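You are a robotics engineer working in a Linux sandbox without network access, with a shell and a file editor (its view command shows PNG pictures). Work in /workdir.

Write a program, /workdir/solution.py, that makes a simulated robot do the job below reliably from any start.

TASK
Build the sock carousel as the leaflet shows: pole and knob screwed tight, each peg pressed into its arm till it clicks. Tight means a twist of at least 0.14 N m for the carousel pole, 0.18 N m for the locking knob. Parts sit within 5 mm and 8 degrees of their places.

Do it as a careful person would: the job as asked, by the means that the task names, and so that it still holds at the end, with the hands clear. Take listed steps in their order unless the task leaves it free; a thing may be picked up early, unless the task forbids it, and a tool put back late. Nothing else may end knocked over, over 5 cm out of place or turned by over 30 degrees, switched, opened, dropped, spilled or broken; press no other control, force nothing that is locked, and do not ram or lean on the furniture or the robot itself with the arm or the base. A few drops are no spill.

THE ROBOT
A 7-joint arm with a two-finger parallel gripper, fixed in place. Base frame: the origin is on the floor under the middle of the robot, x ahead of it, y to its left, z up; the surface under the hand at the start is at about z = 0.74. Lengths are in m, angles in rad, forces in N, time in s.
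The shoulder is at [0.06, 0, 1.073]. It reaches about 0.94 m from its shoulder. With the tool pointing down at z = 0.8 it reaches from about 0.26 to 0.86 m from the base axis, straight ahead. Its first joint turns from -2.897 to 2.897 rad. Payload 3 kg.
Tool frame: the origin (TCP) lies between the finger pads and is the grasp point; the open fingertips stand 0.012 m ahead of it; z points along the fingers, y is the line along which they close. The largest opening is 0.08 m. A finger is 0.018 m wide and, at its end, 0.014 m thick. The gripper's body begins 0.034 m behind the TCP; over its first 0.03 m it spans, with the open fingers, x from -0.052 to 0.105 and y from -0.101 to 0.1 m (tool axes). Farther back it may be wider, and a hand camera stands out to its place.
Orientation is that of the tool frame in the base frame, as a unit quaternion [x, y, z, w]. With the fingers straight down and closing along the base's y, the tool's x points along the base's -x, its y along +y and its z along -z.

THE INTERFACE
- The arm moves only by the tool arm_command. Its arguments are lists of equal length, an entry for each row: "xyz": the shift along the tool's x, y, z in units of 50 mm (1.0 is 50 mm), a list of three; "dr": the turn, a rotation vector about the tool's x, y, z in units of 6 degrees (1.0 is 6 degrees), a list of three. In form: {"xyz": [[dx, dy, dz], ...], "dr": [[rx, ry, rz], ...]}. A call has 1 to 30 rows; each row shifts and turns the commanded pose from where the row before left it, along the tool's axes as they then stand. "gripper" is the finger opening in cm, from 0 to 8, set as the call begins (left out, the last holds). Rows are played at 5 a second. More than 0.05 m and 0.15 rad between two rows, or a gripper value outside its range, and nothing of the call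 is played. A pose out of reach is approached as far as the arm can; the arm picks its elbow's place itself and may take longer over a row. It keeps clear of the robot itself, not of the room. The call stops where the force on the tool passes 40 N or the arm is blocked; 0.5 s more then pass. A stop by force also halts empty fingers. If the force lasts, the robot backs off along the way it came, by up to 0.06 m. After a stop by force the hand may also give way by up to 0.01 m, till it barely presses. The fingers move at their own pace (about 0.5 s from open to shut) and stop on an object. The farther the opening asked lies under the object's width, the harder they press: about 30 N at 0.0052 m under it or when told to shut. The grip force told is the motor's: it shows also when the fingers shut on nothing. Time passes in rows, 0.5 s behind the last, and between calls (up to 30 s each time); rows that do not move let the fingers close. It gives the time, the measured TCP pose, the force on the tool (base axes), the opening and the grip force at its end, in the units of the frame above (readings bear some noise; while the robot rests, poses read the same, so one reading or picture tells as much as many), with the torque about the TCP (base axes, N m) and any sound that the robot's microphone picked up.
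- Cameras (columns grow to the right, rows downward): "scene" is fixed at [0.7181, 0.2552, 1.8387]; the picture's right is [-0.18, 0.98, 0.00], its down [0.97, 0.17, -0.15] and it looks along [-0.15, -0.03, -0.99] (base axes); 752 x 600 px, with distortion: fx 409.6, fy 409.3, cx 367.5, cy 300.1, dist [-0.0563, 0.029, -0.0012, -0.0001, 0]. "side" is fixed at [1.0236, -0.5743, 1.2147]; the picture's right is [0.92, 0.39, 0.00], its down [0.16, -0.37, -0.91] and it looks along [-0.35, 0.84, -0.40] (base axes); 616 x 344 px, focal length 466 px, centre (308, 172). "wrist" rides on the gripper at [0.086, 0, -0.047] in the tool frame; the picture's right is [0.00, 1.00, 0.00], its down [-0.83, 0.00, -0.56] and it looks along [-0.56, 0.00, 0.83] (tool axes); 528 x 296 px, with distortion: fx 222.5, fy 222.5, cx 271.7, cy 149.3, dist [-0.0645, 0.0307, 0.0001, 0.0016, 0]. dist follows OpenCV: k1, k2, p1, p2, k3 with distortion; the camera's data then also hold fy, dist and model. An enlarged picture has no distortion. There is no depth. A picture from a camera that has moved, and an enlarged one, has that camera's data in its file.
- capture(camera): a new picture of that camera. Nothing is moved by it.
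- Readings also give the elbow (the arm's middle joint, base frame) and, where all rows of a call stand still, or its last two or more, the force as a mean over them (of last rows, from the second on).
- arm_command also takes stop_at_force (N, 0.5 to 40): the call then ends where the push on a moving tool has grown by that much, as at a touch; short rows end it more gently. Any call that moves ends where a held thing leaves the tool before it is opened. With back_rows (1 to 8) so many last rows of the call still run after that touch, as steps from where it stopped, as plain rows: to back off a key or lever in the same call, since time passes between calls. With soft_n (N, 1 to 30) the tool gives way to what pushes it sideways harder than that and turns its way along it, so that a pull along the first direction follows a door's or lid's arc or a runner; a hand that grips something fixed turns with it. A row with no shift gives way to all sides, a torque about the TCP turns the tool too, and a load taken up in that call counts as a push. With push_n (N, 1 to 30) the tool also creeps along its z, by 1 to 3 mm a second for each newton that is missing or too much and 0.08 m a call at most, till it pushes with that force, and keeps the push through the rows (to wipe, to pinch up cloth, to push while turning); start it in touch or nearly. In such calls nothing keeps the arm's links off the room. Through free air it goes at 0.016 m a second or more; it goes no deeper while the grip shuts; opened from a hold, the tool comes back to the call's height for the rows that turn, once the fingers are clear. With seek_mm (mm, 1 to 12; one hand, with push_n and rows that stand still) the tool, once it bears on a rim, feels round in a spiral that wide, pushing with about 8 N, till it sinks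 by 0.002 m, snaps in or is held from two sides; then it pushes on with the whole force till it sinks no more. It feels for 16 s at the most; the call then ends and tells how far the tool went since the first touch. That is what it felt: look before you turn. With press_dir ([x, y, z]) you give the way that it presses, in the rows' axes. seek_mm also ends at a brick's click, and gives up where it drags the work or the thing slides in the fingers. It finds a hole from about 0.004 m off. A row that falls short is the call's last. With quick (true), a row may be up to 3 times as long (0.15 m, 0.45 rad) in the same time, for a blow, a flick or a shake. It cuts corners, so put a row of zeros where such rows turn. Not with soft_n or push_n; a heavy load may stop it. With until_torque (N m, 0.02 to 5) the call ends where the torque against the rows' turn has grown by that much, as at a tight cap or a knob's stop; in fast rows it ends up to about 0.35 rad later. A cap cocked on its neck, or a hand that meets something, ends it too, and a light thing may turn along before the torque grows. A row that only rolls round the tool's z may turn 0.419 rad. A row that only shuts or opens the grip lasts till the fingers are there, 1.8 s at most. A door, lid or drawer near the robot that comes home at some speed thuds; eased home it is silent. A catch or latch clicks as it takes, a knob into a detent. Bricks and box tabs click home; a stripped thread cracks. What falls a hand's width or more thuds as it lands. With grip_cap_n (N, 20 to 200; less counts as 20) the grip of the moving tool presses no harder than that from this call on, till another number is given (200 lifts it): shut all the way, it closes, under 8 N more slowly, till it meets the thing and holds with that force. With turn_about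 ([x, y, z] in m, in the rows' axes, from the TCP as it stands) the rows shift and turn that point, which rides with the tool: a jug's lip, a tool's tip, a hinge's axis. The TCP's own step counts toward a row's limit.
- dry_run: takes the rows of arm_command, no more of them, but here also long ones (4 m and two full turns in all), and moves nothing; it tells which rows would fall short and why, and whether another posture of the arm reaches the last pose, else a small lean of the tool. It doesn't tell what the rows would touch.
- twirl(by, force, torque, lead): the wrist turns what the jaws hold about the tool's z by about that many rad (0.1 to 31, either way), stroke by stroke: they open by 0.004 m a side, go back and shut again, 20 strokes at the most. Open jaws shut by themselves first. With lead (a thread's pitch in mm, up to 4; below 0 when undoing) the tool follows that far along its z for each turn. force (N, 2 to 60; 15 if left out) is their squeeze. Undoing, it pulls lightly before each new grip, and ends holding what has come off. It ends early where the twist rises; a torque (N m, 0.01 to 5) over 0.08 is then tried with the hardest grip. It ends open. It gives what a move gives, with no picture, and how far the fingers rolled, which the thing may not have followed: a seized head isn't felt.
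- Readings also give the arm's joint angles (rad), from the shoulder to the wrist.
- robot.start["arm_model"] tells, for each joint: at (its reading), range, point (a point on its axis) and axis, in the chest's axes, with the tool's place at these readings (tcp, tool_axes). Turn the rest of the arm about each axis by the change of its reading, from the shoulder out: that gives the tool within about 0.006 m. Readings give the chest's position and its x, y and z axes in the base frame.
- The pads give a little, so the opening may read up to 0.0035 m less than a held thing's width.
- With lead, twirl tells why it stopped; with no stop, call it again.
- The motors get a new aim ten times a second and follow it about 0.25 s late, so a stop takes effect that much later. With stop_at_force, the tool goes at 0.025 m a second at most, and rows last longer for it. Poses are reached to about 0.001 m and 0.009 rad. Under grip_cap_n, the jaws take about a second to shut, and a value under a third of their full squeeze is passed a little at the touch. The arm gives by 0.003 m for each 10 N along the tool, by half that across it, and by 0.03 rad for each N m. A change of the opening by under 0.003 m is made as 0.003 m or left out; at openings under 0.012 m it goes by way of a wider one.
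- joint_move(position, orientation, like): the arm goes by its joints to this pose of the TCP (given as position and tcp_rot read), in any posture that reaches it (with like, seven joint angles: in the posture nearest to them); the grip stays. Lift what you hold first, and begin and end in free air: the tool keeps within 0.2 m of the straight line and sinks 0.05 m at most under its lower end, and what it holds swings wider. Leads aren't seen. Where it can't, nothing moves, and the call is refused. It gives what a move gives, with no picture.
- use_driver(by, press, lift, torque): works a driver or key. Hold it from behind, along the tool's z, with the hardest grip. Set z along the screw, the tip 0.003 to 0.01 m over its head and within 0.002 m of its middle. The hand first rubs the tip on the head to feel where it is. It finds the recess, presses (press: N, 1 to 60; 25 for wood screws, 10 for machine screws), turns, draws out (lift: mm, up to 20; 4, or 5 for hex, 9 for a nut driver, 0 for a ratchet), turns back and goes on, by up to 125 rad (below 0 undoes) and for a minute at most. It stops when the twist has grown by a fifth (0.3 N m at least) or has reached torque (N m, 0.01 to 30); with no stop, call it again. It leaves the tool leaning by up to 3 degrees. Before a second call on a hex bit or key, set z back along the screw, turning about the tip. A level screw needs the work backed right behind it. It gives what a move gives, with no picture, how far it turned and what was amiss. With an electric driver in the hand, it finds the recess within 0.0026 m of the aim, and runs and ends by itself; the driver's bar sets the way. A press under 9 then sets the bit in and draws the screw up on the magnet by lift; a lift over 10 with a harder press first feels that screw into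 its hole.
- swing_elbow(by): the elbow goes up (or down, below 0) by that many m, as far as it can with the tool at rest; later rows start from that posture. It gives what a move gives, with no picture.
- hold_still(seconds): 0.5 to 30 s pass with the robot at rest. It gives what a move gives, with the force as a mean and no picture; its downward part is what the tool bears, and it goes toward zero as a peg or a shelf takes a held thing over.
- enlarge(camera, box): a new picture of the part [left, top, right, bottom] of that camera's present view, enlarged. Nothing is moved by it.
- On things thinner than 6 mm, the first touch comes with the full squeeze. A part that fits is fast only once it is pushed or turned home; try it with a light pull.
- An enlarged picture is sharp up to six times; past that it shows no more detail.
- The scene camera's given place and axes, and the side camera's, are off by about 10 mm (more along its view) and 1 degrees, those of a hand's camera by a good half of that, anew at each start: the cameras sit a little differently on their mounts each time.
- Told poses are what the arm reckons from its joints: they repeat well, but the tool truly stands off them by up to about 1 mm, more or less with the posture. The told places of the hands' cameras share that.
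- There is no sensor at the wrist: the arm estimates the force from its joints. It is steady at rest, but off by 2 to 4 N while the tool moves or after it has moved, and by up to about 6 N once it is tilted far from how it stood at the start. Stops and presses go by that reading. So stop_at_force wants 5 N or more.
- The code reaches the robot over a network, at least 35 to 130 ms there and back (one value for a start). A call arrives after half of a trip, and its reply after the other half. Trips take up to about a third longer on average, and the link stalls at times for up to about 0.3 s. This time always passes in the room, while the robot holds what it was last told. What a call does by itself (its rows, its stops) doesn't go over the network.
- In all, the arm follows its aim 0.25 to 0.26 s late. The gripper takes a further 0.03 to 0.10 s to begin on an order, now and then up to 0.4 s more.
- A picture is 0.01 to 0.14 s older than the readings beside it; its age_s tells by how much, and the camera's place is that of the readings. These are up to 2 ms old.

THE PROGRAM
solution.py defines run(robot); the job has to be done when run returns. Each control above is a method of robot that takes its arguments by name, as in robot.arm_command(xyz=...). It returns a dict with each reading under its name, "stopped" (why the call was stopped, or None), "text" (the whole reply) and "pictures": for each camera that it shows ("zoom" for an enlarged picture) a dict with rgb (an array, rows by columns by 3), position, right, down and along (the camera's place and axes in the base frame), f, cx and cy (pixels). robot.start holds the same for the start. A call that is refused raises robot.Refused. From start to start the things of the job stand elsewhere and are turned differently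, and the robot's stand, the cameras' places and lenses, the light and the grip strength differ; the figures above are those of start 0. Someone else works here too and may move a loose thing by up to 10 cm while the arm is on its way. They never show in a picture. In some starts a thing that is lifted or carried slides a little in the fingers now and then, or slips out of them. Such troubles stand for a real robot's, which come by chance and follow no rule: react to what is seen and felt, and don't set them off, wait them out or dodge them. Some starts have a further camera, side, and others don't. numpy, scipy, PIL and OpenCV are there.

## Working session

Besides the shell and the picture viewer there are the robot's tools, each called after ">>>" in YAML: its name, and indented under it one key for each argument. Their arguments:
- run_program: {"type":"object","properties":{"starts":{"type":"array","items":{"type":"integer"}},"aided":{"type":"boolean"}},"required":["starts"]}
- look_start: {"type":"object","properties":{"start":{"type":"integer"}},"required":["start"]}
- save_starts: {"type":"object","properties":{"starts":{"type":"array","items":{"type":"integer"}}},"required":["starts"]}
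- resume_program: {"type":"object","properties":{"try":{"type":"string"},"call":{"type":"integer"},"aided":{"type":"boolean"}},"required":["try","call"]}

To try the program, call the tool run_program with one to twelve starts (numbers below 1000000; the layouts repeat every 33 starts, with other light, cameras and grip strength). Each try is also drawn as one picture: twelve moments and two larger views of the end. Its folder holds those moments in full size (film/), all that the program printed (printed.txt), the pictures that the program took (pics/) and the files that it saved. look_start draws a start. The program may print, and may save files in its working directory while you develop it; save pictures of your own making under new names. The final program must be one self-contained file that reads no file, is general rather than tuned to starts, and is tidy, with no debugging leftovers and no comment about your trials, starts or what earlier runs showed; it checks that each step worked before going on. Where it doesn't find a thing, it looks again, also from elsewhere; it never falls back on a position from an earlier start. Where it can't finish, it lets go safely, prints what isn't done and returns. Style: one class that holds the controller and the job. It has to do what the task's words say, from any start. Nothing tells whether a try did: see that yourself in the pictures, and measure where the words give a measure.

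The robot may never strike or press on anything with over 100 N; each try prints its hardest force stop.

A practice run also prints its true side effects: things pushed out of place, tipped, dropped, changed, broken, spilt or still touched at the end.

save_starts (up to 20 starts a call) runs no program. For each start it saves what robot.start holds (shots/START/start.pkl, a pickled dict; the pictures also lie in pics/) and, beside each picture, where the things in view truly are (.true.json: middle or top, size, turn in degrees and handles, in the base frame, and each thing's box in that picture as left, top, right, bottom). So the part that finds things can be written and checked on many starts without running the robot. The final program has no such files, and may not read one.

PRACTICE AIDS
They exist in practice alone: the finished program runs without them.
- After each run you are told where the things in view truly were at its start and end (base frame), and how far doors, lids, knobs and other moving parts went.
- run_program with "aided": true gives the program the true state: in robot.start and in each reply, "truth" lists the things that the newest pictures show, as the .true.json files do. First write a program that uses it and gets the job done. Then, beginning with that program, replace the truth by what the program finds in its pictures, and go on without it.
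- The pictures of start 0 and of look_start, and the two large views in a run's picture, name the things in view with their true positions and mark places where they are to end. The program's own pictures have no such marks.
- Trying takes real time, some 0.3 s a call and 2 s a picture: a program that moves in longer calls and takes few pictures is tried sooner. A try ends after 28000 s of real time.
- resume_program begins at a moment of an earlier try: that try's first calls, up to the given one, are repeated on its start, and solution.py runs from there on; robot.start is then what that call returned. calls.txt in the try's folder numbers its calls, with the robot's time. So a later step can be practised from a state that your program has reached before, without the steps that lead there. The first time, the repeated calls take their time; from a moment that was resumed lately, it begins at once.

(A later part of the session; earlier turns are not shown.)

```bash
cd /workdir && cat src/30_shapes.py src/40_vision.py
```

```text
# ---------------------------------------------------------------- shapes (given in mm, kept in m)

def circle(radius, z, centre=(0, 0), count=40):
    a = np.arange(count) * 2 * np.pi / count
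    return np.stack([centre[0] + radius * np.cos(a), centre[1] + radius * np.sin(a), np.full(count, z)], 1)


def lathe(*profile, centre=(0, 0), count=40):
    return np.vstack([circle(radius, z, centre, count) for radius, z in profile])


def block(x, y, z):
    return np.array(list(itertools.product(x, y, z)), float)


def rim(points, closed=True):
    """Sharp edges round a face that looks up, the face lying to the left of their way."""
    points = np.array(points, float)
    edges = np.stack([points, np.roll(points, -1, 0)], 1)
    return edges if closed else edges[:-1]


def make_shape(colour, solids, rims=(), outlined=True, spacing=3.0, floor=-np.inf):
    """A body as a union of convex solids, with a cloud of points on its surface above floor."""
    pieces, cloud = [], []
    for points in solids:
        hull = ConvexHull(points * MM)
        faces = np.unique(hull.equations.round(6), axis=0)
        corners = hull.points[hull.vertices]
        middle = corners.mean(0)
        pieces.append(Record(corners=corners, faces=faces, middle=middle,
                             radius=np.linalg.norm(corners - middle, axis=1).max()))
        for a, b, c in hull.points[hull.simplices]:
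            n = int(max(np.linalg.norm(e) for e in (a - b, b - c, c - a)) / (0.7 * spacing * MM)) + 1
            i, j = np.triu_indices(n + 1)
            cloud.append(a + np.outer(i / n, b - a) + np.outer(1 - j / n, c - a))
    cloud = np.vstack(cloud)
    cloud = cloud[cloud[:, 2] > floor * MM]
    cloud = cloud[np.unique(np.floor(cloud / (spacing * MM)), axis=0, return_index=True)[1]]
    return Record(colour=colour, pieces=pieces, cloud=cloud, outlined=outlined,
                  corners=np.vstack([piece.corners for piece in pieces]),
                  rims=np.vstack(rims) * MM if len(rims) else np.zeros((0, 2, 3)))


def hub_shape():
    top = []
    slot = [(31.78, -3.76), (25.1, -3.76), (25.1, -7.25), (14.6, -7.25), (14.6, 7.25), (25.1, 7.25), (25.1, 3.76)]
    arc = [(32 * np.cos(a), 32 * np.sin(a)) for a in np.linspace(6.75, 65.25, 13)[:-1] * DEG]
    for k in range(5):
        top += [about_z(k * 72 * DEG) @ (x, y, 27) for x, y in slot + arc]
    return make_shape('blue', [lathe((32, 0), (32, 27)), lathe((12, 27), (12, 39), (11, 40))],
                      [rim(top), rim(circle(6.22, 40)[::-1]), rim(circle(11.05, 40))], outlined=False)


def arm_shape():
    """The arm's origin lies on the hub's axis, level with the arm's underside."""
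    ring = circle(13.6, 10, (RING_RADIUS / MM, 0))
    web = np.vstack([block((24.7, 49.5), (-3.5, 3.5), (0, 22)), block((125,), (-3.5, 3.5), (0, 10))])
    side = [(24.7, 6.9, 22), (24.7, 3.5, 22), (49.5, 3.5, 22), (124, 3.5, 10.2)]
    top = side[::-1] + [(15, 6.9, 22), (15, -6.9, 22)] + [(x, -y, z) for x, y, z in side]
    return make_shape('white', [block((15, 24.7), (-6.9, 6.9), (0, 22)), web, np.vstack([ring, ring * (1, 1, 0)])],
                      [rim(top, False), rim(np.roll(ring, -22, 0)[:37], False),
                       rim(circle(8, 10, (RING_RADIUS / MM, 0))[::-1])], outlined=False)


def tray_shape(half_width, with_rack):
    x, y = half_width, 150
    solids = [block((-x, x), (-y, y), (0, 4))]
    for side in (1, -1):
        solids += [block((side * x, side * (x - 3)), (-y, y), (4, 12)), block((-x, x), (side * y, side * (y - 3)), (4, 12))]
    if not with_rack:
        return make_shape('green', solids, floor=4.5)
    near, far = RACK_LINE - 11.8, RACK_LINE + 11.8
    solids += [block((-117, 117), (near, far), (47.5, 54)), lathe((4, 4), (4, 14), centre=(70, 105), count=8)]
    solids += [block((side * 117, side * 113.4), (near, far), (4, 47.5)) for side in (1, -1)]
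    rims = [rim([(-117, near, 54), (117, near, 54), (117, far, 54), (-117, far, 54)])]
    rims += [rim(circle(8, 54, (x, RACK_LINE), 16)[::-1]) for x in RACK_HOLES]
    return make_shape('green', solids, rims, floor=4.5)


def leaflet_shape():
    face = np.vstack([block((-210, 210), (-96.5, -93), (0,)), block((-210, 210), (39, 42.5), (265,))])
    return make_shape('white', [face], spacing=8)


def finger_solids(opening, side):
    """One finger in the tool's axes, for an opening in mm."""
    tip = block((-8.8, 8.8), (0, 14), (-6, 12))
    pad = block((-8.8, 8.8), (0, 9), (-16, -6))
    shank = np.vstack([block((-10.5, 10.5), (7, 15), (-6,)), block((-10.5, 10.5), (13, 26.5), (-24, -35))])
    return [(points + (0, opening / 2, 0)) * (1, side, 1) for points in (tip, pad, shank)]


RING_RADIUS = 137.4 * MM
RACK_LINE, RACK_HOLES = -104.8, (-100, -50, 0, 50, 100)
SHAPES = {
    'arm tray': tray_shape(110, False),
    'peg tray': tray_shape(124.6, True),
    'leaflet': leaflet_shape(),
    'foot': make_shape('white', [lathe((80, 0), (80, 10), (78, 12), (20, 20), count=90), lathe((19, 20), (14.1, 30)),
                                 lathe((4, 30), (4, 41), (3, 42))], [rim(circle(14.1, 30)), rim(circle(3, 42))], spacing=5),
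    'pole': make_shape('white', [lathe((13, 0), (13, 16), (11, 19)), lathe((11, 19), (11, 111)),
                                 lathe((11, 111), (16, 117), (16, 121.3)), lathe((6, 121.3), (6, 161.3)),
                                 lathe((4, 161.3), (4, 171), (3, 172))]),
    'hub': hub_shape(),
    'arm': arm_shape(),
    'knob': make_shape('pink', [lathe((30.3, 0), (30.3, 2.3), (19, 6)), lathe((19, 6), (19, 25.5), (17.2, 28), (9, 31), (1, 32))]),
    'peg': make_shape('pink', [lathe((11, 46.5), (11, 55.8), (10.3, 57), (6, 59.4), (1, 60)), lathe((7.6, 35.5), (7.6, 46.5)),
                               np.vstack([block((-5.8, 5.8), (-4, 4), (10.6, 35.5)), block((-3.6, 3.6), (-4, 4), (0,))])]),
}


# ---------------------------------------------------------------- pictures

def make_view(picture):
    """A picture as a pinhole view, with the pose that the robot tells for its camera."""
    rgb = np.ascontiguousarray(picture['rgb'])
    f, cx, cy = picture['f'], picture['cx'] - 0.5, picture['cy'] - 0.5
    if picture.get('dist') is not None:
        K = np.array([[f, 0, cx], [0, picture.get('fy', f), cy], [0, 0, 1]])
        rgb = cv2.undistort(rgb, K, np.array(picture['dist'], float), None, np.array([[f, 0, cx], [0, f, cy], [0, 0, 1]]))
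    u, _, vt = np.linalg.svd(np.array([picture['right'], picture['down'], picture['along']]).T)
    return Record(rgb=rgb, smooth=cv2.GaussianBlur(rgb.astype(np.float32), (0, 0), 0.8), f=f, centre=np.array([cx, cy]),
                  size=np.array(rgb.shape[1::-1]), told=pose(picture['position'], u @ vt))


def pixels(view, points):
    """Where points, given in the camera's axes, show in the picture."""
    return view.f * points[..., :2] / np.maximum(points[..., 2:], 1e-3) + view.centre


def rays(view, where):
    """The directions, in the camera's axes, in which pixels look."""
    xy = (np.asarray(where, float) - view.centre) / view.f
    return np.concatenate([xy, np.ones(xy.shape[:-1] + (1,))], -1)


def sample(image, where):
    where = where.astype(np.float32)
    return cv2.remap(image, where[..., 0], where[..., 1], cv2.INTER_LINEAR, borderMode=cv2.BORDER_REPLICATE)


def tint(rgb, colour):
    """How strongly colours lean towards pink, blue or green, whatever their brightness."""
    r, g, b = np.moveaxis(np.asarray(rgb, np.float32), -1, 0)
    lean = {'pink': r - g, 'blue': b - r, 'green': g - (r + b) / 2}[colour]
    return lean / (r + g + b + 30)


def first_hit(shape, T, directions):
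    """How far along each ray from the origin the shape at pose T is met (infinite for a miss)."""
    eye = inverse(T)[:3, 3]
    directions = directions @ T[:3, :3]
    units = unit(directions)
    nearest = np.full(len(directions), np.inf)
    for piece in shape.pieces:
        near = np.linalg.norm(np.cross(units, piece.middle - eye), axis=1) < piece.radius
        if near.any():
            height = piece.faces[:, :3] @ eye + piece.faces[:, 3]
            rate = directions[near] @ piece.faces[:, :3].T
            t = -height / np.where(np.abs(rate) < 1e-12, 1e-12, rate)
            enter = np.where(rate < 0, t, -np.inf).max(1)
            leave = np.where(rate >= 0, t, np.inf).min(1)
            nearest[near] = np.minimum(nearest[near], np.where((enter < leave) & (leave > 0), enter, np.inf))
    return nearest


def spread_along(edges, view, T, step):
    """Points every step pixels along edges, with the picture's normals to the right of their way."""
    ends = pixels(view, apply(T, edges))
    way = ends[:, 1] - ends[:, 0]
    lengths = np.minimum(np.linalg.norm(way, axis=1), 3000) + 1e-9
    total = np.cumsum(lengths)
    at = np.arange(step / 2, total[-1], step)
    k = np.searchsorted(total, at)
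    part = 1 - (total[k] - at) / lengths[k]
    return edges[k, 0] + part[:, None] * (edges[k, 1] - edges[k, 0]), unit(way[k]) @ np.array([[0, 1], [-1, 0]])


def expected_edges(shape, T, view, others=(), step=5):
    """Points of the shape (at T in the camera's axes) where the picture should show an edge."""
    points, normals, sharp = [np.zeros((0, 3))], [np.zeros((0, 2))], [np.zeros(0, bool)]
    face_on = inverse(T)[2, 3] > shape.corners[:, 2].max() and len(shape.rims)
    if face_on:
        p, n = spread_along(shape.rims, view, T, step)
        free = first_hit(shape, T, apply(T, p)) > 0.985
        points, normals, sharp = [p[free]], [n[free]], [np.ones(free.sum(), bool)]
    if shape.outlined or not face_on:
        for piece in shape.pieces:
            flat = pixels(view, apply(T, piece.corners)).astype(np.float32)
            loop = piece.corners[cv2.convexHull(flat, clockwise=True, returnPoints=False)[:, 0]]
            p, n = spread_along(rim(loop), view, T, step)
            free = np.isinf(first_hit(shape, T, rays(view, pixels(view, apply(T, p)) + 2 * n)))
            points, normals, sharp = points + [p[free]], normals + [n[free]], sharp + [np.zeros(free.sum(), bool)]
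    points, normals, sharp = np.vstack(points), np.vstack(normals), np.concatenate(sharp)
    seen = apply(T, points)
    where = pixels(view, seen)
    keep = np.all((where > 4) & (where < view.size - 5), axis=1) & (seen[:, 2] > 0.02)
    for other, at in others:
        for offset in (-3, 3):
            if keep.any():
                depth = first_hit(other, at, rays(view, where[keep] + offset * normals[keep]))
                alike = other.colour == shape.colour == 'pink'
                keep[keep] = np.isinf(depth) if alike else depth > seen[keep, 2] - 2 * MM
    return points[keep], normals[keep], sharp[keep]


def edge_profiles(view, where, normals, sharp, colour, reach):
    """How much the picture looks like the expected edge at each pixel's step along the normals."""
    steps = np.arange(-reach - 3, reach + 4)
    line = where[:, None] + steps[None, :, None] * normals[:, None]
    along = 1.2 * normals[:, None, ::-1] * (1, -1)
    colours = sum(sample(view.smooth, line + k * along) for k in (-1, 0, 1)) / 3
    light = colours.mean(-1)
    slope = np.linalg.norm(colours[:, 4:-2] - colours[:, 2:-4], axis=-1)
    wide = np.linalg.norm(colours[:, 6:] - colours[:, :-6], axis=-1)
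    strength = np.maximum(slope - 0.3 * wide, 0) / (light[:, 3:-3] + 40)
    strength = strength / (strength + 0.04)
    darker = np.clip(0.3 + 8 * (light[:, :-6] - light[:, 6:]) / (light[:, 3:-3] + 40), 0, 1)
    if colour == 'white':
        gate = np.where(sharp[:, None], np.maximum(darker, 0.4), 1.0)
    elif colour == 'black':
        gate = 1 - darker
    else:
        lean = tint(colours, colour)
        paler = np.clip((lean[:, :-6] - lean[:, 6:]) / 0.08, 0, 1)
        gate = np.where(sharp[:, None], np.maximum(darker, paler), paler)
    inside = np.all((line[:, 3:-3] > 1) & (line[:, 3:-3] < view.size - 2), axis=-1)
    return strength * gate * inside, slope


def nearest_edges(strength, slope, expected, width):
    """For each profile the offset of the best edge near the expected offset, and its strength."""
    reach = strength.shape[1] // 2
    peak = (slope[:, 1:-1] >= slope[:, :-2]) & (slope[:, 1:-1] > slope[:, 2:])
    offsets = np.arange(-reach + 1, reach)
    score = strength[:, 1:-1] * peak * np.exp(-0.5 * ((offsets - expected[:, None]) / width) ** 2)
    k = score.argmax(1) + 1
    rows = np.arange(len(k))
    a, b, c = slope[rows, k - 1], slope[rows, k], slope[rows, k + 1]
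    fine = np.clip(0.5 * (a - c) / np.minimum(a - 2 * b + c, -1e-6), -0.5, 0.5)
    return k - reach + fine, np.where(score.max(1) > 0.02, strength[rows, k], 0)


def align(sightings, place, sigma, reach, start=None):
    """Finds the parameters at which shapes best fit the edges in their views.

    sightings: (shape, view, things that may hide it) each; place(parameters): each shape's pose in its
    camera's axes; sigma: how far each parameter may be from zero; reach: how far edges are sought, in m.
    """
    sigma = np.asarray(sigma, float)
    x = np.zeros(len(sigma)) if start is None else start / sigma
    chance = np.random.default_rng(0)
    result = Record(values=x * sigma, match=0.0, matches=np.zeros(len(sightings)), count=0, error=sigma)
    for level, span in enumerate((reach, reach / 3, 0, 0)):
        poses = place(x * sigma)
        varied = [place((x + 0.01 * e) * sigma) for e in np.eye(len(x))]
        sets = []
        for k, (shape, view, others) in enumerate(sightings):
            points, normals, sharp = expected_edges(shape, poses[k], view, others)
            if len(points):
                seen = apply(poses[k], points)
                where = pixels(view, seen)
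                scale = view.f / np.median(seen[:, 2])
                steps = int(np.clip(span * scale, 0, 120)) + 5
                J = np.stack([((pixels(view, apply(v[k], points)) - where) * normals).sum(1) / 0.01 for v in varied], 1)
                strength, slope = edge_profiles(view, where, normals, sharp, shape.colour, steps)
                sets.append(Record(k=k, J=J, strength=strength, slope=slope, steps=steps,
                                   slack=np.hypot(0.7, 0.12 * MM * scale)))
        if not sets:
            return result
        dx = vote(sets, x, chance) if span else np.zeros(len(x))
        for width in (3, 2, 1.5, 1.5):
            H, g = np.eye(len(x)), -x
            for s in sets:
                offset, s.found = nearest_edges(s.strength, s.slope, s.J @ dx, 1.5 * width * s.slack)
                s.miss = (offset - s.J @ dx) / s.slack
                weight = 0.2 * s.found / (1 + (s.miss / width) ** 2) ** 2 / s.slack ** 2
                H, g = H + s.J.T @ (weight[:, None] * s.J), g + s.J.T @ (weight * offset)
            dx = np.linalg.solve(H, g)
        x = x + dx
    good = [(np.abs(s.miss) < 2) & (s.found > 0.25) for s in sets]
    for s, hits in zip(sets, good):
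        result.matches[s.k] = hits.mean()
    result.values, result.error = x * sigma, np.sqrt(np.diag(np.linalg.inv(H))) * sigma
    result.match, result.count = np.concatenate(good).mean(), sum(map(len, good))
    return result


def vote(sets, x, chance):
    """The step in the parameters that lays the most points on edges, by a narrowing random search."""
    every = max(1, sum(len(s.J) for s in sets) // 300)
    stiffness = np.eye(len(x)) + sum((s.J / s.steps).T @ (s.J / s.steps) for s in sets) * 5 / sum(len(s.J) for s in sets)
    scatter = np.linalg.cholesky(np.linalg.inv(stiffness)).T
    best = np.zeros((1, len(x)))
    for size in (1.0, 0.5, 0.25, 0.12, 0.06):
        trials = np.vstack([best, best[chance.integers(len(best), size=500)]
                            + size * chance.normal(size=(500, len(x))) @ scatter])
        score, count = np.zeros(len(trials)), 0
        for s in sets:
            blur = max(1, int(0.12 * size * s.steps))
            strength = cv2.dilate(s.strength[::every].astype(np.float32), np.ones((1, 2 * blur - 1), np.uint8))
            strength = cv2.blur(strength, (2 * blur + 1, 1))
            at = np.rint(s.J[::every] @ trials.T).astype(int) + s.steps
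            inside = (at >= 0) & (at <= 2 * s.steps)
            score += (np.take_along_axis(strength, np.clip(at, 0, 2 * s.steps), 1) * inside).sum(0)
            count += len(strength)
        best = trials[np.argsort(0.004 * ((x + trials) ** 2).sum(1) - score / count)[:12]]
    return best[0]
```

```bash
cd /workdir && cat src/45_spot.py src/47_hand.py src/50_robot.py
```

```text
# ---------------------------------------------------------------- finding things

def ramp(values, low, high):
    return np.clip((values - low) / (high - low), 0, 1)


def evidence(view, kind, camera):
    """Two maps: how much each pixel looks like that kind of thing (0 to 1), and a tone in which it stands out."""
    scale = min(view.f * max(-camera[2, 2], 0.4) / (camera[2, 3] - TABLE), 3000)

    def morph(image, operation, width):
        size = int(width * scale) // 2 * 2 + 3
        padded = cv2.copyMakeBorder(image, size, size, size, size, cv2.BORDER_REPLICATE)
        return cv2.morphologyEx(padded, operation, np.ones((size, size), np.uint8))[size:-size, size:-size]

    r, g, b = np.moveaxis(view.smooth, -1, 0)
    total, palest, colour = r + g + b + 30, view.smooth.min(-1), SHAPES[kind].colour
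    if colour == 'pink':
        sign = ramp((r - g) / total, 0.09, 0.18) * ramp((b - g) / total, -0.04, 0)
    elif colour == 'blue':
        sign = ramp((b - r) / total, 0.1, 0.2) * ramp((b - g) / total, 0.02, 0.07)
    elif colour == 'green':
        sign = morph(ramp((g - np.maximum(r, b)) / total, 0.04, 0.09), cv2.MORPH_CLOSE, 0.07)
    else:
        grey, light = ramp(palest / (view.smooth.max(-1) + 1), 0.62, 0.76), np.log(r + palest + 40)
        if kind == 'leaflet':
            grey, light = morph(grey, cv2.MORPH_CLOSE, 0.03), morph(light, cv2.MORPH_CLOSE, 0.03)
        ground = morph(light, cv2.MORPH_OPEN, {'leaflet': 0.45, 'foot': 0.19}.get(kind, 0.04))
        return np.stack([grey * ramp(light - ground, 0.08, 0.2), 5 * light], -1)
    return np.stack([sign, sign], -1)


def make_stance(kind, tilt):
    """A way of resting on the ground, with probe points inside the thing and in pairs across its outline."""
    shape, chance = SHAPES[kind], np.random.default_rng(0)
    rotation = turn(np.array(tilt) * DEG)
    inner = []
    for piece in shape.pieces[:1] if shape.colour == 'green' else shape.pieces:
        points = chance.uniform(piece.corners.min(0), piece.corners.max(0), (200000 if kind == 'leaflet' else 4000, 3))
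        inner.append(points[(points @ piece.faces[:, :3].T + piece.faces[:, 3]).max(1) < -1.2 * MM])
    inner = np.vstack(inner)
    step = max(4 * MM, np.ptp(inner, axis=0).max() / 28)
    inner = inner[np.unique(np.floor(inner / step), axis=0, return_index=True)[1]]
    middle = np.append((inner @ rotation.T).mean(0)[:2], (shape.corners @ rotation.T)[:, 2].min())
    rest = pose(-middle, rotation)
    inner = apply(rest, inner)
    edge = inner[chance.integers(len(inner), size=8000)]
    outward = step * unit(chance.normal(size=(8000, 3)) * (1, 1, 0))
    free = cKDTree(inner[:, :2]).query((edge + 1.6 * outward)[:, :2])[0] > 1.2 * step
    edge, outward = edge[free][:60], outward[free][:60]
    is_round = np.ptp(np.linalg.norm(edge[:, :2], axis=1)) < 15 * MM
    yaws = np.arange(-120, -15, 6) if kind == 'leaflet' else np.arange(0, 360, 360 if is_round else 10)
    return Record(rest=rest, step=step, inner=chance.permutation(inner)[:80], yaws=yaws * DEG,
                  pairs=np.vstack([edge - 0.3 * outward, edge + 1.6 * outward]))


def depth_map(view, bodies):
    """How far the nearest of the bodies (shapes posed in the camera's axes) is at each pixel."""
    width, height = view.size
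    directions = rays(view, np.stack(np.meshgrid(np.arange(0, width, 2), np.arange(0, height, 2)), -1).reshape(-1, 2))
    depth = np.full(len(directions), 9.0)
    for shape, T in bodies:
        depth = np.minimum(depth, first_hit(shape, T, directions))
    depth = cv2.resize(depth.reshape((height + 1) // 2, -1), (int(width), int(height)), interpolation=cv2.INTER_NEAREST)
    return cv2.erode(depth, np.ones((3, 3), np.uint8))


def probe(view, maps, depth, points):
    """The maps' values at points (in the camera's axes), and which of them can be seen at all."""
    where = np.rint(pixels(view, points)).astype(int)
    inside = np.all((where >= 0) & (where < view.size), axis=-1)
    column, row = np.moveaxis(np.clip(where, 0, view.size - 1), -1, 0)
    return maps[row, column], inside & (points[..., 2] < depth[row, column] + 8 * MM)


def likeness(view, camera, maps, depth, stance, places):
    """How well a stance explains the evidence at places (x, y, z, yaw), from 0 to 1."""
    def mean(values, seen):
        return (values * seen).sum(1) / (0.75 * seen.sum(1) + 0.25 * seen.shape[1])

    into = inverse(camera)
    axes = (into[:3, :3] @ about_z(places[:, 3])).transpose(0, 2, 1).astype(np.float32)
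    points = np.vstack([stance.inner, stance.pairs]).astype(np.float32) @ axes
    found, seen = probe(view, maps, depth, points + apply(into, places[:, :3])[:, None].astype(np.float32))
    count = len(stance.inner)
    (inside, outside), visible = np.split(found[:, count:, 1], 2, axis=1), np.logical_and(*np.split(seen[:, count:], 2, axis=1))
    return np.sqrt(mean(found[:, :count, 0], seen[:, :count]) * mean(ramp(inside - outside, 0.15, 0.7), visible))


def on_level(view, camera, where, level, ground):
    """The points on the ground under those that show at these pixels and lie at that level."""
    ways = rays(view, where) @ camera[:3, :3].T
    ways = ways[ways[:, 2] < -0.2]
    points = camera[:3, 3] + ways * ((level - camera[2, 3]) / ways[:, 2:])
    points[:, 2] = ground(points)
    return points[np.isfinite(points[:, 2])]


def spot(view, camera, maps, depth, stance, ground, count=5):
    """The likeliest poses of a thing in one stance, with their scores; ground gives the height under points."""
    rows, columns = np.nonzero(((maps[..., 0] > 0.5) & (depth > 0))[::2, ::2])
    seeds = on_level(view, camera, np.stack([columns, rows], 1) * 2, TRAY_FLOOR + stance.inner[:, 2].mean(), ground)
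    seeds = seeds[np.unique(np.rint(seeds[:, :2] / (1.5 * stance.step)), axis=0, return_index=True)[1]]
    if not len(seeds):
        return []
    chance = np.random.default_rng(0)
    places = np.vstack([np.column_stack([seeds, bearing(seeds.T) + yaw]) for yaw in stance.yaws])
    scores = np.concatenate([likeness(view, camera, maps, depth, stance, places[k:k + 2000]) for k in range(0, len(places), 2000)])
    found = []
    for _ in range(count):
        best = places[scores.argmax()]
        near = np.linalg.norm(places[:, :2] - best[:2], axis=1) < 5 * stance.step
        scores[near & (np.abs(wrapped(places[:, 3] - best[3])) < 35 * DEG)] = -1
        for size in (2, 1, 0.5):
            trials = best + size * chance.normal(size=(150, 4)) * (stance.step, stance.step, 0, 4 * DEG)
            trials[0] = best
            trials[:, 2] = ground(trials[:, :3])
            trials = trials[np.isfinite(trials[:, 2])]
            trial_scores = likeness(view, camera, maps, depth, stance, trials)
            best = trials[trial_scores.argmax()]
        found.append((trial_scores.max(), pose(best[:3], about_z(best[3])) @ stance.rest))
    return found


def spot_standing_pole(view, camera, depth, ground, count=3):
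    """Like spot, but by the outline alone: a standing pole is dim but for its collar."""
    rows, columns = np.nonzero(depth[::2, ::2] > 0)
    seeds = on_level(view, camera, np.stack([columns, rows], 1) * 2, TRAY_FLOOR + 0.12, ground)
    sides = [(0, side * radius, z) for side in (1, -1) for radius, z in [(11, z) for z in range(20, 100, 12)] + [(6, 140), (6, 155)]]
    outline = np.vstack([circle(16, 121, count=16)[2:-1], sides]) * MM
    outward = 2 * MM * unit(outline * (1, 1, 0))
    into, scores = inverse(camera), [np.zeros(0)]
    for part in np.array_split(seeds, len(seeds) // 4000 + 1):
        axes = (into[:3, :3] @ about_z(bearing((part - camera[:3, 3]).T))).transpose(0, 2, 1)
        (inside, seen), (outside, _) = [probe(view, view.smooth, depth, points @ axes + apply(into, part)[:, None])
                                        for points in (outline - outward, outline + outward)]
        step = (inside - outside) / (inside.mean(-1, keepdims=True) + 30)
        collar, shaft = ramp(step[:, :13].mean(-1), 0.02, 0.12), ramp(np.linalg.norm(step[:, 13:], axis=-1), 0.04, 0.15)
        scores.append(np.sqrt((collar * seen[:, :13]).mean(1) * (shaft * seen[:, 13:]).mean(1)))
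    scores, found = np.concatenate(scores), []
    for _ in range(min(count, len(seeds))):
        found.append((scores.max(), pose(seeds[scores.argmax()])))
        scores[np.linalg.norm(seeds - found[-1][1][:3, 3], axis=1) < 0.02] = 0
    return found


TILTS = {'arm tray': [(0, 0, 0)], 'peg tray': [(0, 0, 0)], 'leaflet': [(0, 0, 0)], 'foot': [(0, 0, 0)],
         'pole': [(0, 88.4, 0)], 'hub': [(0, 0, 0)], 'arm': [(0, 0, 0)], 'knob': [(0, 0, 0)], 'peg': [(0, 82, 0)]}
STANCES = {kind: [make_stance(kind, tilt) for tilt in tilts] for kind, tilts in TILTS.items()}
# What it takes to believe in a thing: its likeness, the share of its edges found, their sum, the share of it in sight.
PROOF = {'arm tray': (0.6, 0.6, 1.45, 0.75), 'peg tray': (0.6, 0.6, 1.45, 0.75), 'leaflet': (0.6, 0.7, 1.5, 0.6),
         'foot': (0.88, 0.7, 1.65, 0.75), 'pole': (0.75, 0.78, 1.65, 0.6), 'hub': (0.5, 0.4, 1.2, 0.5),
         'arm': (0.6, 0.6, 1.45, 0.6), 'knob': (0.5, 0.5, 1.25, 0.4), 'peg': (0.45, 0.5, 1.2, 0.15)}


# ---------------------------------------------------------------- the hand and its grasps

# Boxes (x, x, y, y, z, z in mm) in the tool's axes, mirrored in y. Those of the palm carry a small margin.
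PALM = np.reshape([(-25, 25, 0, 104, -50, -33.2), (-34, 34, 0, 104, -104, -48), (-54, 0, 0, 20, -88, -38),
                   (0, 108, 0, 26, -104, -33.2), (-50, 50, 0, 50, -240, -104)], (-1, 3, 2)) * MM
FINGER = np.reshape([(-8.8, 8.8, 0, 14, -6, 12), (-10.5, 10.5, 0, 20, -15, -6), (-10.5, 10.5, 0, 26.5, -34, -15)], (-1, 3, 2)) * MM
# Balls (x, y, z and radius in mm) round the wrist and the forearm, in the forearm's axes, and how far they may sway.
FOREARM = np.array([(0, 0, 0, 68), (0, 75, 0, 65), (0, 85, -70, 48), (0, 70, -140, 48), (0, 20, -210, 70), (0, 0, -290, 75)]) * MM
SWAY = np.array([0, 35, -35]) * MM
RELEASE, RETREAT, HOVER = 10 * MM, 45 * MM, 35 * MM
# Where parts are gripped: the point and the width in mm, and a cost.
SITES = {
    'pole': [((0, 0, 152), 12, 0), ((0, 0, 95), 22, 0.2), ((0, 0, 80), 22, 0.1), ((0, 0, 62), 22, 0.1),
             ((0, 0, 45), 22, 0.4), ((0, 0, 28), 22, 0.8), ((0, 0, 137), 12, 0.6)],
    'hub': [((0, 0, 35), 24, 0), ((0, 0, 17), 64, 0.8)],
    'arm': [((50, 0, 14), 7, 0), ((70, 0, 11), 7, 0.7), ((95, 0, 9), 7, 1.2)],
    'knob': [((0, 0, 19), 38, 0)],
    'peg': [((0, 0, 52), 22, 0), ((0, 0, 37), 15.2, 1.0), ((0, 0, 24), 11, 1.2), ((0, 0, 10), 9, 1.6)],
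}


def backed(tool, distance=RETREAT):
    return tool @ pose(-distance * Z)


def hand_distance(points, opening, cap):
    """How near points, given in the tool's axes, come to the hand: below zero inside it, and cap at most."""
    points, gap = np.column_stack([points[:, 0], np.abs(points[:, 1]), points[:, 2]]), cap
    for boxes in (*PALM[:, None], FINGER + [[0], [opening / 2], [0]]):
        (x0, y0, z0), (x1, y1, z1) = boxes[..., 0].min(0) - cap, boxes[..., 1].max(0) + cap
        near = points[(points[:, 2] > z0) & (points[:, 2] < z1) & (points[:, 1] < y1) & (points[:, 0] > x0) & (points[:, 0] < x1), None]
        if len(near):
            beyond = np.maximum(boxes[..., 0] - near, near - boxes[..., 1])
            gap = min(gap, (np.linalg.norm(np.maximum(beyond, 0), axis=2) + np.minimum(beyond.max(2), 0)).min())
    return gap


def inside_hand(points, openings):
    """Which of the points, given in the tool's axes, lie inside a hand with the matching opening."""
    x, y, z = np.ascontiguousarray(points.T)
    return np.any([(x0 < x) & (x < x1) & (y0 < side) & (side < y1) & (z0 < z) & (z < z1)
                   for boxes, side in ((PALM, np.abs(y)), (FINGER, np.abs(y) - openings / 2))
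                   for (x0, x1), (y0, y1), (z0, z1) in boxes], axis=0)


def hand_corners(opening):
    corners = np.vstack([block(*box) for box in (*PALM, *FINGER + [[0], [opening / 2], [0]])])
    return np.vstack([corners, corners * (1, -1, 1)])


def square_pinches(kind, T):
    """Where the jaws close squarely on a part at pose T: the point, the azimuth of the tool's x, the width and a cost."""
    lying = abs(T[2, 2]) < 0.9
    along = bearing(T[:3, 2] if lying and kind != 'arm' else T[:3, 0])
    return [(apply(T, np.array(site) * MM), along + skew * DEG, width * MM, cost)
            for site, width, cost in SITES[kind] for skew in range(0, 180, 180 if lying or kind == 'arm' else 15)]


def rough_pinches(kind, T):
    """Likewise for a lying peg that is only to be moved: end to end, lengthwise by its head and collar, or askew."""
    along, cloud, pinches = bearing(T[:3, 2]), apply(T, SHAPES[kind].cloud), []
    for start, rise, cost in ((0, 2, 1.3), (35.5, 8.5, 2.2)):
        point = apply(T, start * MM * Z) + (60 - start) / 2 * MM * heading(along) + rise * MM * Z
        pinches += [(point, along + (90 + skew) * DEG, (60 - start) * MM, cost + 0.05 * abs(skew)) for skew in (0, 7, -7)]
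    for (site, _, cost), skew in itertools.product(SITES[kind], (15, -15, 30, -30, 45, -45)):
        point, azimuth = apply(T, np.array(site) * MM), along + skew * DEG
        across = (cloud - point) @ about_z(azimuth)
        span = across[np.abs(across[:, 0]) < 10 * MM, 1]
        point += (span.max() + span.min()) / 2 * heading(azimuth + np.pi / 2)
        pinches.append((point, azimuth, np.ptp(span), cost / 3 + 0.8 + abs(skew) / 35))
    return pinches


def make_grasps(kind, T, rough):
    """Tool poses that close on a part at pose T, with the part's width, its pose once gripped, and a cost."""
    leans = (0, -10, 10) if rough else (0, -6, 6, -12, 12) if abs(T[2, 2]) < 0.9 or kind == 'arm' else (0,)
    slants = np.arange(-67.5, 68, 7.5) if abs(T[2, 2]) < 0.9 else np.arange(-90, 91, 15)
    backs = [(back, 0) for back in (0, 3, 6, 8.5, 10)]  # how far the TCP stays back along the fingers, and how far up
    backs = np.array(backs + [(0, 6), (0, 10), (6, 5)] * rough)[:, ::-1 if kind == 'peg' and T[2, 2] > 0.9 else 1]
    middle, tools, rows = apply(T, SHAPES[kind].cloud.mean(0)), [], []
    pinches = (rough_pinches if rough else square_pinches)(kind, T)
    for (point, azimuth, width, cost), flip, lean in itertools.product(pinches, (0, np.pi), leans):
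        leaning = turn(lean * DEG * heading(azimuth))
        gripped = pose(point, leaning) @ pose(-point) @ T if kind == 'arm' else T
        cost += 8 * np.linalg.norm((point - middle)[:2]) + 0.05 * abs(lean) * (kind == 'arm')
        fan = np.tile(pose(point), (len(slants), len(backs), 1, 1))
        fan[..., :3, :3] = (leaning @ facing_down(azimuth + flip) @ turn(np.outer(slants * DEG, Y)))[:, None]
        fan[..., :3, 3] += (backs[:, 1:] * Z - backs[:, :1] * fan[..., :3, 2]) * MM
        tools.append(fan.reshape(-1, 4, 4))
        rows += [(width, gripped, cost + 0.004 * back ** 2) for back in backs.sum(1)] * len(slants)
    widths, gripped, costs = map(np.array, zip(*rows))
    return Record(tools=np.vstack(tools), widths=widths, gripped=gripped, costs=costs, rough=rough)


def awkwardness(tools):
    """A cost for tool poses that slant or whose jaws are not level. Infinite if unfit or plainly out of reach."""
    slant, lean = np.arccos(np.clip(-tools[:, 2, 2], -1, 1)), np.abs(tools[:, 2, 1])
    wrist = tools[:, :3, 3] - 0.207 * tools[:, :3, 2] - SHOULDER
    along = (wrist * tools[:, :3, 2]).sum(1)
    stretch = np.hypot(along, np.linalg.norm(wrist - along[:, None] * tools[:, :3, 2], axis=1) - 0.088)
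    return np.where((slant < 95 * DEG) & (lean < 0.35) & (stretch < 0.72), 0.5 * slant ** 2 + 8 * lean ** 2, np.inf)


def tightness(gap):
    return 0.15 * max(0, 5 - gap / MM)


# ---------------------------------------------------------------- the job

FIXTURES = ('peg tray', 'arm tray', 'leaflet', 'foot')
PART_COUNTS = {'pole': 1, 'hub': 1, 'arm': 5, 'knob': 1, 'peg': 5}
SEARCH_ORDER = ('hub', 'knob', 'peg', 'arm', 'pole')
THREAD_PITCH, THREAD_TURNS = 1.25, {'pole': 4, 'knob': 6}
LEAST_GAP = 0.5 * MM
HUB_YAW = 44 * DEG  # from straight away from the robot to a slot
# How each part goes on: onto what, where it is let go in that thing's axes, how far it goes in before that,
# the point of it that goes in first, and in how many turns about its axis it may stand.
JOINS = {kind: Record(base=base, seat=np.array(seat) * MM, depth=depth * MM, nose=np.array(nose) * MM, spins=spins)
         for kind, base, seat, depth, nose, spins in (
             ('pole', 'foot', (0, 0, 35), 7, (0, 0, 0), 24), ('hub', 'pole', (0, 0, 121.3), 50.7, (0, 0, 0), 5),
             ('arm', 'hub', (0, 0, 5), 22, (20, 0, 0), 1), ('knob', 'hub', (0, 0, 33.5), 17.2, (0, 0, 0), 24),
             ('peg', 'arm', (RING_RADIUS / MM, 0, -22), 32, (0, 0, 0), 24))}


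class CarouselBuilder:
    """Drives the robot through the leaflet's steps. A step that goes wrong raises RuntimeError and is tried again."""

    def __init__(self, robot):
        self.robot = robot
        self.things = []
        self.sockets = []
        self.held = None
        self.clicks = 0
        self.searches = 0
        self.failures = 0
        self.early_tries = 5
        self.tray_home = None
        self.last_seen = None
        self.camera_error = np.eye(4)
        self.note(robot.start)
        self.aim = self.tool
        self.wide = make_view(robot.start['pictures']['wrist'])
        self.mount = inverse(self.tool) @ self.wide.told

    # ------------------------------------------------------------ what is known

    def note(self, reply):
        self.reply = reply
        self.tool = pose(reply['position'], Rotation.from_quat(reply['tcp_rot']).as_matrix())
        self.joints = np.array(reply['joint angles'])
        self.clicks += any('snap' in line or 'click' in line for line in reply['text'].splitlines() if 'heard' in line)
        if self.held:
            self.held.pose = self.tool @ self.held.in_hand
        return reply

    def known(self, kind, attached=None):
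        return [thing for thing in self.things if thing.kind == kind and attached in (None, thing.attached)]

    def others(self, *things):
        return [other for other in self.things if not any(other is thing for thing in things)]

    def carousel(self):
        return [thing for thing in self.things if thing.attached]

    def forget(self, thing):
        self.things = self.others(thing)
        self.last_seen = self.middle(thing)

    @staticmethod
    def middle(thing):
        return apply(thing.pose, SHAPES[thing.kind].cloud.mean(0))

    def whim(self, count):
        """Random costs that grow with each failure in a row, so that a step is tried in another way."""
        return 0.3 * min(self.failures, 6) * np.random.default_rng(self.failures).random(count)

    def ground(self, points):
        """The height of the table, a tray's floor or the foot under points; infinite out of the workspace."""
        distance = np.linalg.norm(points[:, :2], axis=1)
        height = np.where((distance > 0.22) & (distance < 1.25), TABLE, np.inf)
        for tray in self.known('arm tray') + self.known('peg tray'):
            inside = np.abs(apply(inverse(tray.pose), points)[:, :2]) < SHAPES[tray.kind].corners.max(0)[:2]
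            height[inside.all(1)] = TRAY_FLOOR
        for foot in self.known('foot'):
            distance = np.linalg.norm(points[:, :2] - foot.pose[:2, 3], axis=1)
            height = np.where(distance < 0.08, TABLE + np.interp(distance, (0.02, 0.08), (0.02, 0.012)), height)
        return height

    def obstacles(self, things=None, around=None):
        """The things' surface points as a search tree; given a point, only those that matter near it."""
        points = np.vstack([np.zeros((1, 3))] + [apply(thing.pose, SHAPES[thing.kind].cloud)
                                                 for thing in (self.things if things is None else things) if thing is not self.held])
        if around is not None:
            points = points[(np.linalg.norm(points - around, axis=1) < 0.28) | (points[:, 2] > TABLE + 0.1) | (points[:, 2] == 0)]
        return cKDTree(points)

    @staticmethod
    def room(tool, opening, obstacles, joints=None, cap=5 * MM):
        """The least gap, up to cap, between the hand (and, given the joints, the arm) and the obstacles."""
        gap = hand_distance((obstacles.data - tool[:3, 3]) @ tool[:3, :3], opening, cap)
        if joints is not None:
            balls = apply(pose(*link_frames(joints)[4]), FOREARM[:, :3])
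            swayed = balls + SWAY[:, None, None] * heading(bearing(balls[0]) + np.pi / 2)
            gap = min(gap, (np.minimum(obstacles.query(swayed)[0], balls[:, 2] - TABLE - 0.025) - FOREARM[:, 3]).min())
        return gap

    def load(self):
        """Points of the held part in the tool's axes."""
        return apply(self.held.in_hand, SHAPES[self.held.kind].cloud[::8]) if self.held else np.zeros((1, 3))

    def leeway(self, tool, obstacles, joints):
        """The least gap, up to 3 cm, between the robot with its load and the obstacles."""
        return min(self.room(tool, self.reply['opening'], obstacles, joints, 0.03), obstacles.query(apply(tool, self.load()))[0].min())

    def above_ground(self, tools, points):
        """For each tool pose, the height over the ground of the lowest of the points that ride with it."""
        placed = points @ tools[:, :3, :3].transpose(0, 2, 1) + tools[:, None, :3, 3]
        ground = np.minimum(self.ground(placed.reshape(-1, 3)), TABLE + 0.02).reshape(placed.shape[:2])
        return (placed[..., 2] - ground).min(1)

    # ------------------------------------------------------------ moving

    def command(self, shifts=((0, 0, 0),), turns=((0, 0, 0),), **options):
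        reply = self.robot.arm_command(xyz=(np.array(shifts) / 0.05).tolist(), dr=(np.array(turns) / (6 * DEG)).tolist(), **options)
        self.note(reply)
        if reply['stopped'] or 'push_n' in options:
            self.aim = self.tool
        if self.held and reply['opening'] < 2.5 * MM:
            lost, self.held = self.held, None
            self.forget(lost)
            raise RuntimeError(f'the {lost.kind} is not in the fingers')
        return reply

    def follow(self, path, step=0.045, swing=0.14, **options):
        """Plays straight moves through the poses. Returns whether the last was reached without a stop."""
        shifts, turns, start = [], [], self.aim
        for goal in path:
            shift, spin = goal[:3, 3] - start[:3, 3], turn_between(start, goal)
            count = int(max(np.linalg.norm(shift) / step, np.linalg.norm(spin) / swing)) + 1
            shifts += [shift @ start[:3, :3] @ turn(spin * k / count) / count for k in range(count)]
            turns += [spin / count] * count
            start = goal
        self.aim = start
        for k in range(0, len(shifts), 30):
            if self.command(shifts[k:k + 30], turns[k:k + 30], **options)['stopped']:
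                return False
        if np.linalg.norm(self.tool[:3, 3] - start[:3, 3]) > 8 * MM or np.linalg.norm(turn_between(self.tool, start)) > 3 * DEG:
            self.aim = self.tool
            return False
        return True

    def move(self, *path, **options):
        if not self.follow(path, **options):
            raise RuntimeError('the hand was stopped on its way')

    def trim(self):
        """In free air, corrects the aim by half its gap to the measured pose; the other half is taken for friction."""
        self.aim = nudged(self.aim, 0.5 * np.append(apply(inverse(self.aim), self.tool[:3, 3]), turn_between(self.aim, self.tool)))

    def settle(self, goal, tolerance=0.35 * MM):
        """Moves to goal through free air and takes out what the arm's friction leaves of the way."""
        for _ in range(4):
            self.move(goal)
            self.trim()
            if np.linalg.norm(goal[:2, 3] - self.tool[:2, 3]) < tolerance:
                break

    def grip(self, opening):
        if abs(min(opening, 0.08) - self.reply['opening']) > MM:
            self.command(gripper=100 * min(opening, 0.08))

    def route(self, goal, height):
        """A way to goal that crosses over at no less than height, as tool poses with their postures."""
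        ends = [shifted(T, max(0, height - T[2, 3]) * Z) for T in (self.aim, goal)]
        (first, last), costs = best_postures(ends)
        if np.isinf(costs[1]):
            return None
        options = postures(ends[0][None], 200)[0]
        first = options[np.nanargmin(np.nan_to_num(((options - self.joints) ** 2).sum(1), nan=99))]
        if np.isnan(first).any():
            return None
        count = int(np.abs(last - first).max() / 0.06) + 2
        sweep = np.linspace(first, last, count)
        way = [(pose(p, R), q) for p, R, q in zip(*link_frames(sweep)[-1], sweep)]
        rises = [[(shifted(T, lift * Z), None) for lift in np.arange(0, height - T[2, 3], 0.02)] for T in (self.aim, goal)]
        return rises[0] + way + rises[1][::-1] + [(goal, None)]

    def travel(self, goal):
        """Goes to goal by the lowest way that keeps the hand, the arm and what is held clear of everything."""
        self.raise_elbow()
        obstacles, riding, best = self.obstacles(), np.vstack([self.load(), hand_corners(self.reply['opening'])]), None
        for height in TABLE + np.array([0, 0.12, 0.18, 0.24, 0.3, 0.36, 0.44]):
            way = self.route(goal, height)
            if way is None:
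                continue
            tools = np.array([T for T, _ in way])
            gaps = np.minimum([self.leeway(T, obstacles, q) for T, q in way], self.above_ground(tools, riding) / 1.5)
            across = np.array([q is not None for _, q in way])
            away = np.linalg.norm(tools[:, None, :3, 3] - tools[[0, -1], :3, 3], axis=2)
            wanted = np.minimum(np.where(across, 0.025, 0.004), (gaps[[0, -1]] - 1.5 * MM + 0.3 * away).min(1))
            lack = (wanted - gaps).max()
            if best is None or lack < best[0]:
                best = lack, tools, across
            if lack <= 0:
                break
        if best is None or best[0] > 15 * MM:
            raise RuntimeError('there is no free way for the hand')
        _, tools, across = best
        crossing = tools[across]
        if self.follow([crossing[0], *self.thinned(crossing), goal]):
            return self.trim()
        if self.reply['stopped'] and 'force' in self.reply['stopped']:
            raise RuntimeError('the hand met something')
        self.follow([shifted(self.aim, max(0, TABLE + 0.4 - self.aim[2, 3]) * Z)])
        self.jump(shifted(goal, max(0, TABLE + 0.38 - goal[2, 3]) * Z))
        self.move(goal)

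    @staticmethod
    def thinned(path):
        """As few of the poses as keep each step within about one row."""
        kept = [path[0]]
        for here, after in zip(path[1:-1], path[2:]):
            if np.linalg.norm(after[:3, 3] - kept[-1][:3, 3]) > 0.044 or np.linalg.norm(turn_between(kept[-1], after)) > 0.135:
                kept.append(here)
        return kept[1:] + [path[-1]]

    def jump(self, goal):
        joints, cost = best_postures(goal)
        if np.isinf(cost[0]):
            raise RuntimeError('that pose is out of reach')
        self.note(self.robot.joint_move(position=goal[:3, 3].tolist(), like=joints[0].tolist(),
                                        orientation=Rotation.from_matrix(goal[:3, :3]).as_quat().tolist()))
        self.aim = goal

    def raise_elbow(self):
        """Brings the elbow back up where turning the wrist has swung it out."""
        if abs(self.joints[2] - best_postures(self.aim)[0][0, 2]) > 0.7:
            self.note(self.robot.swing_elbow(by=0.3))
            self.aim = self.tool
```

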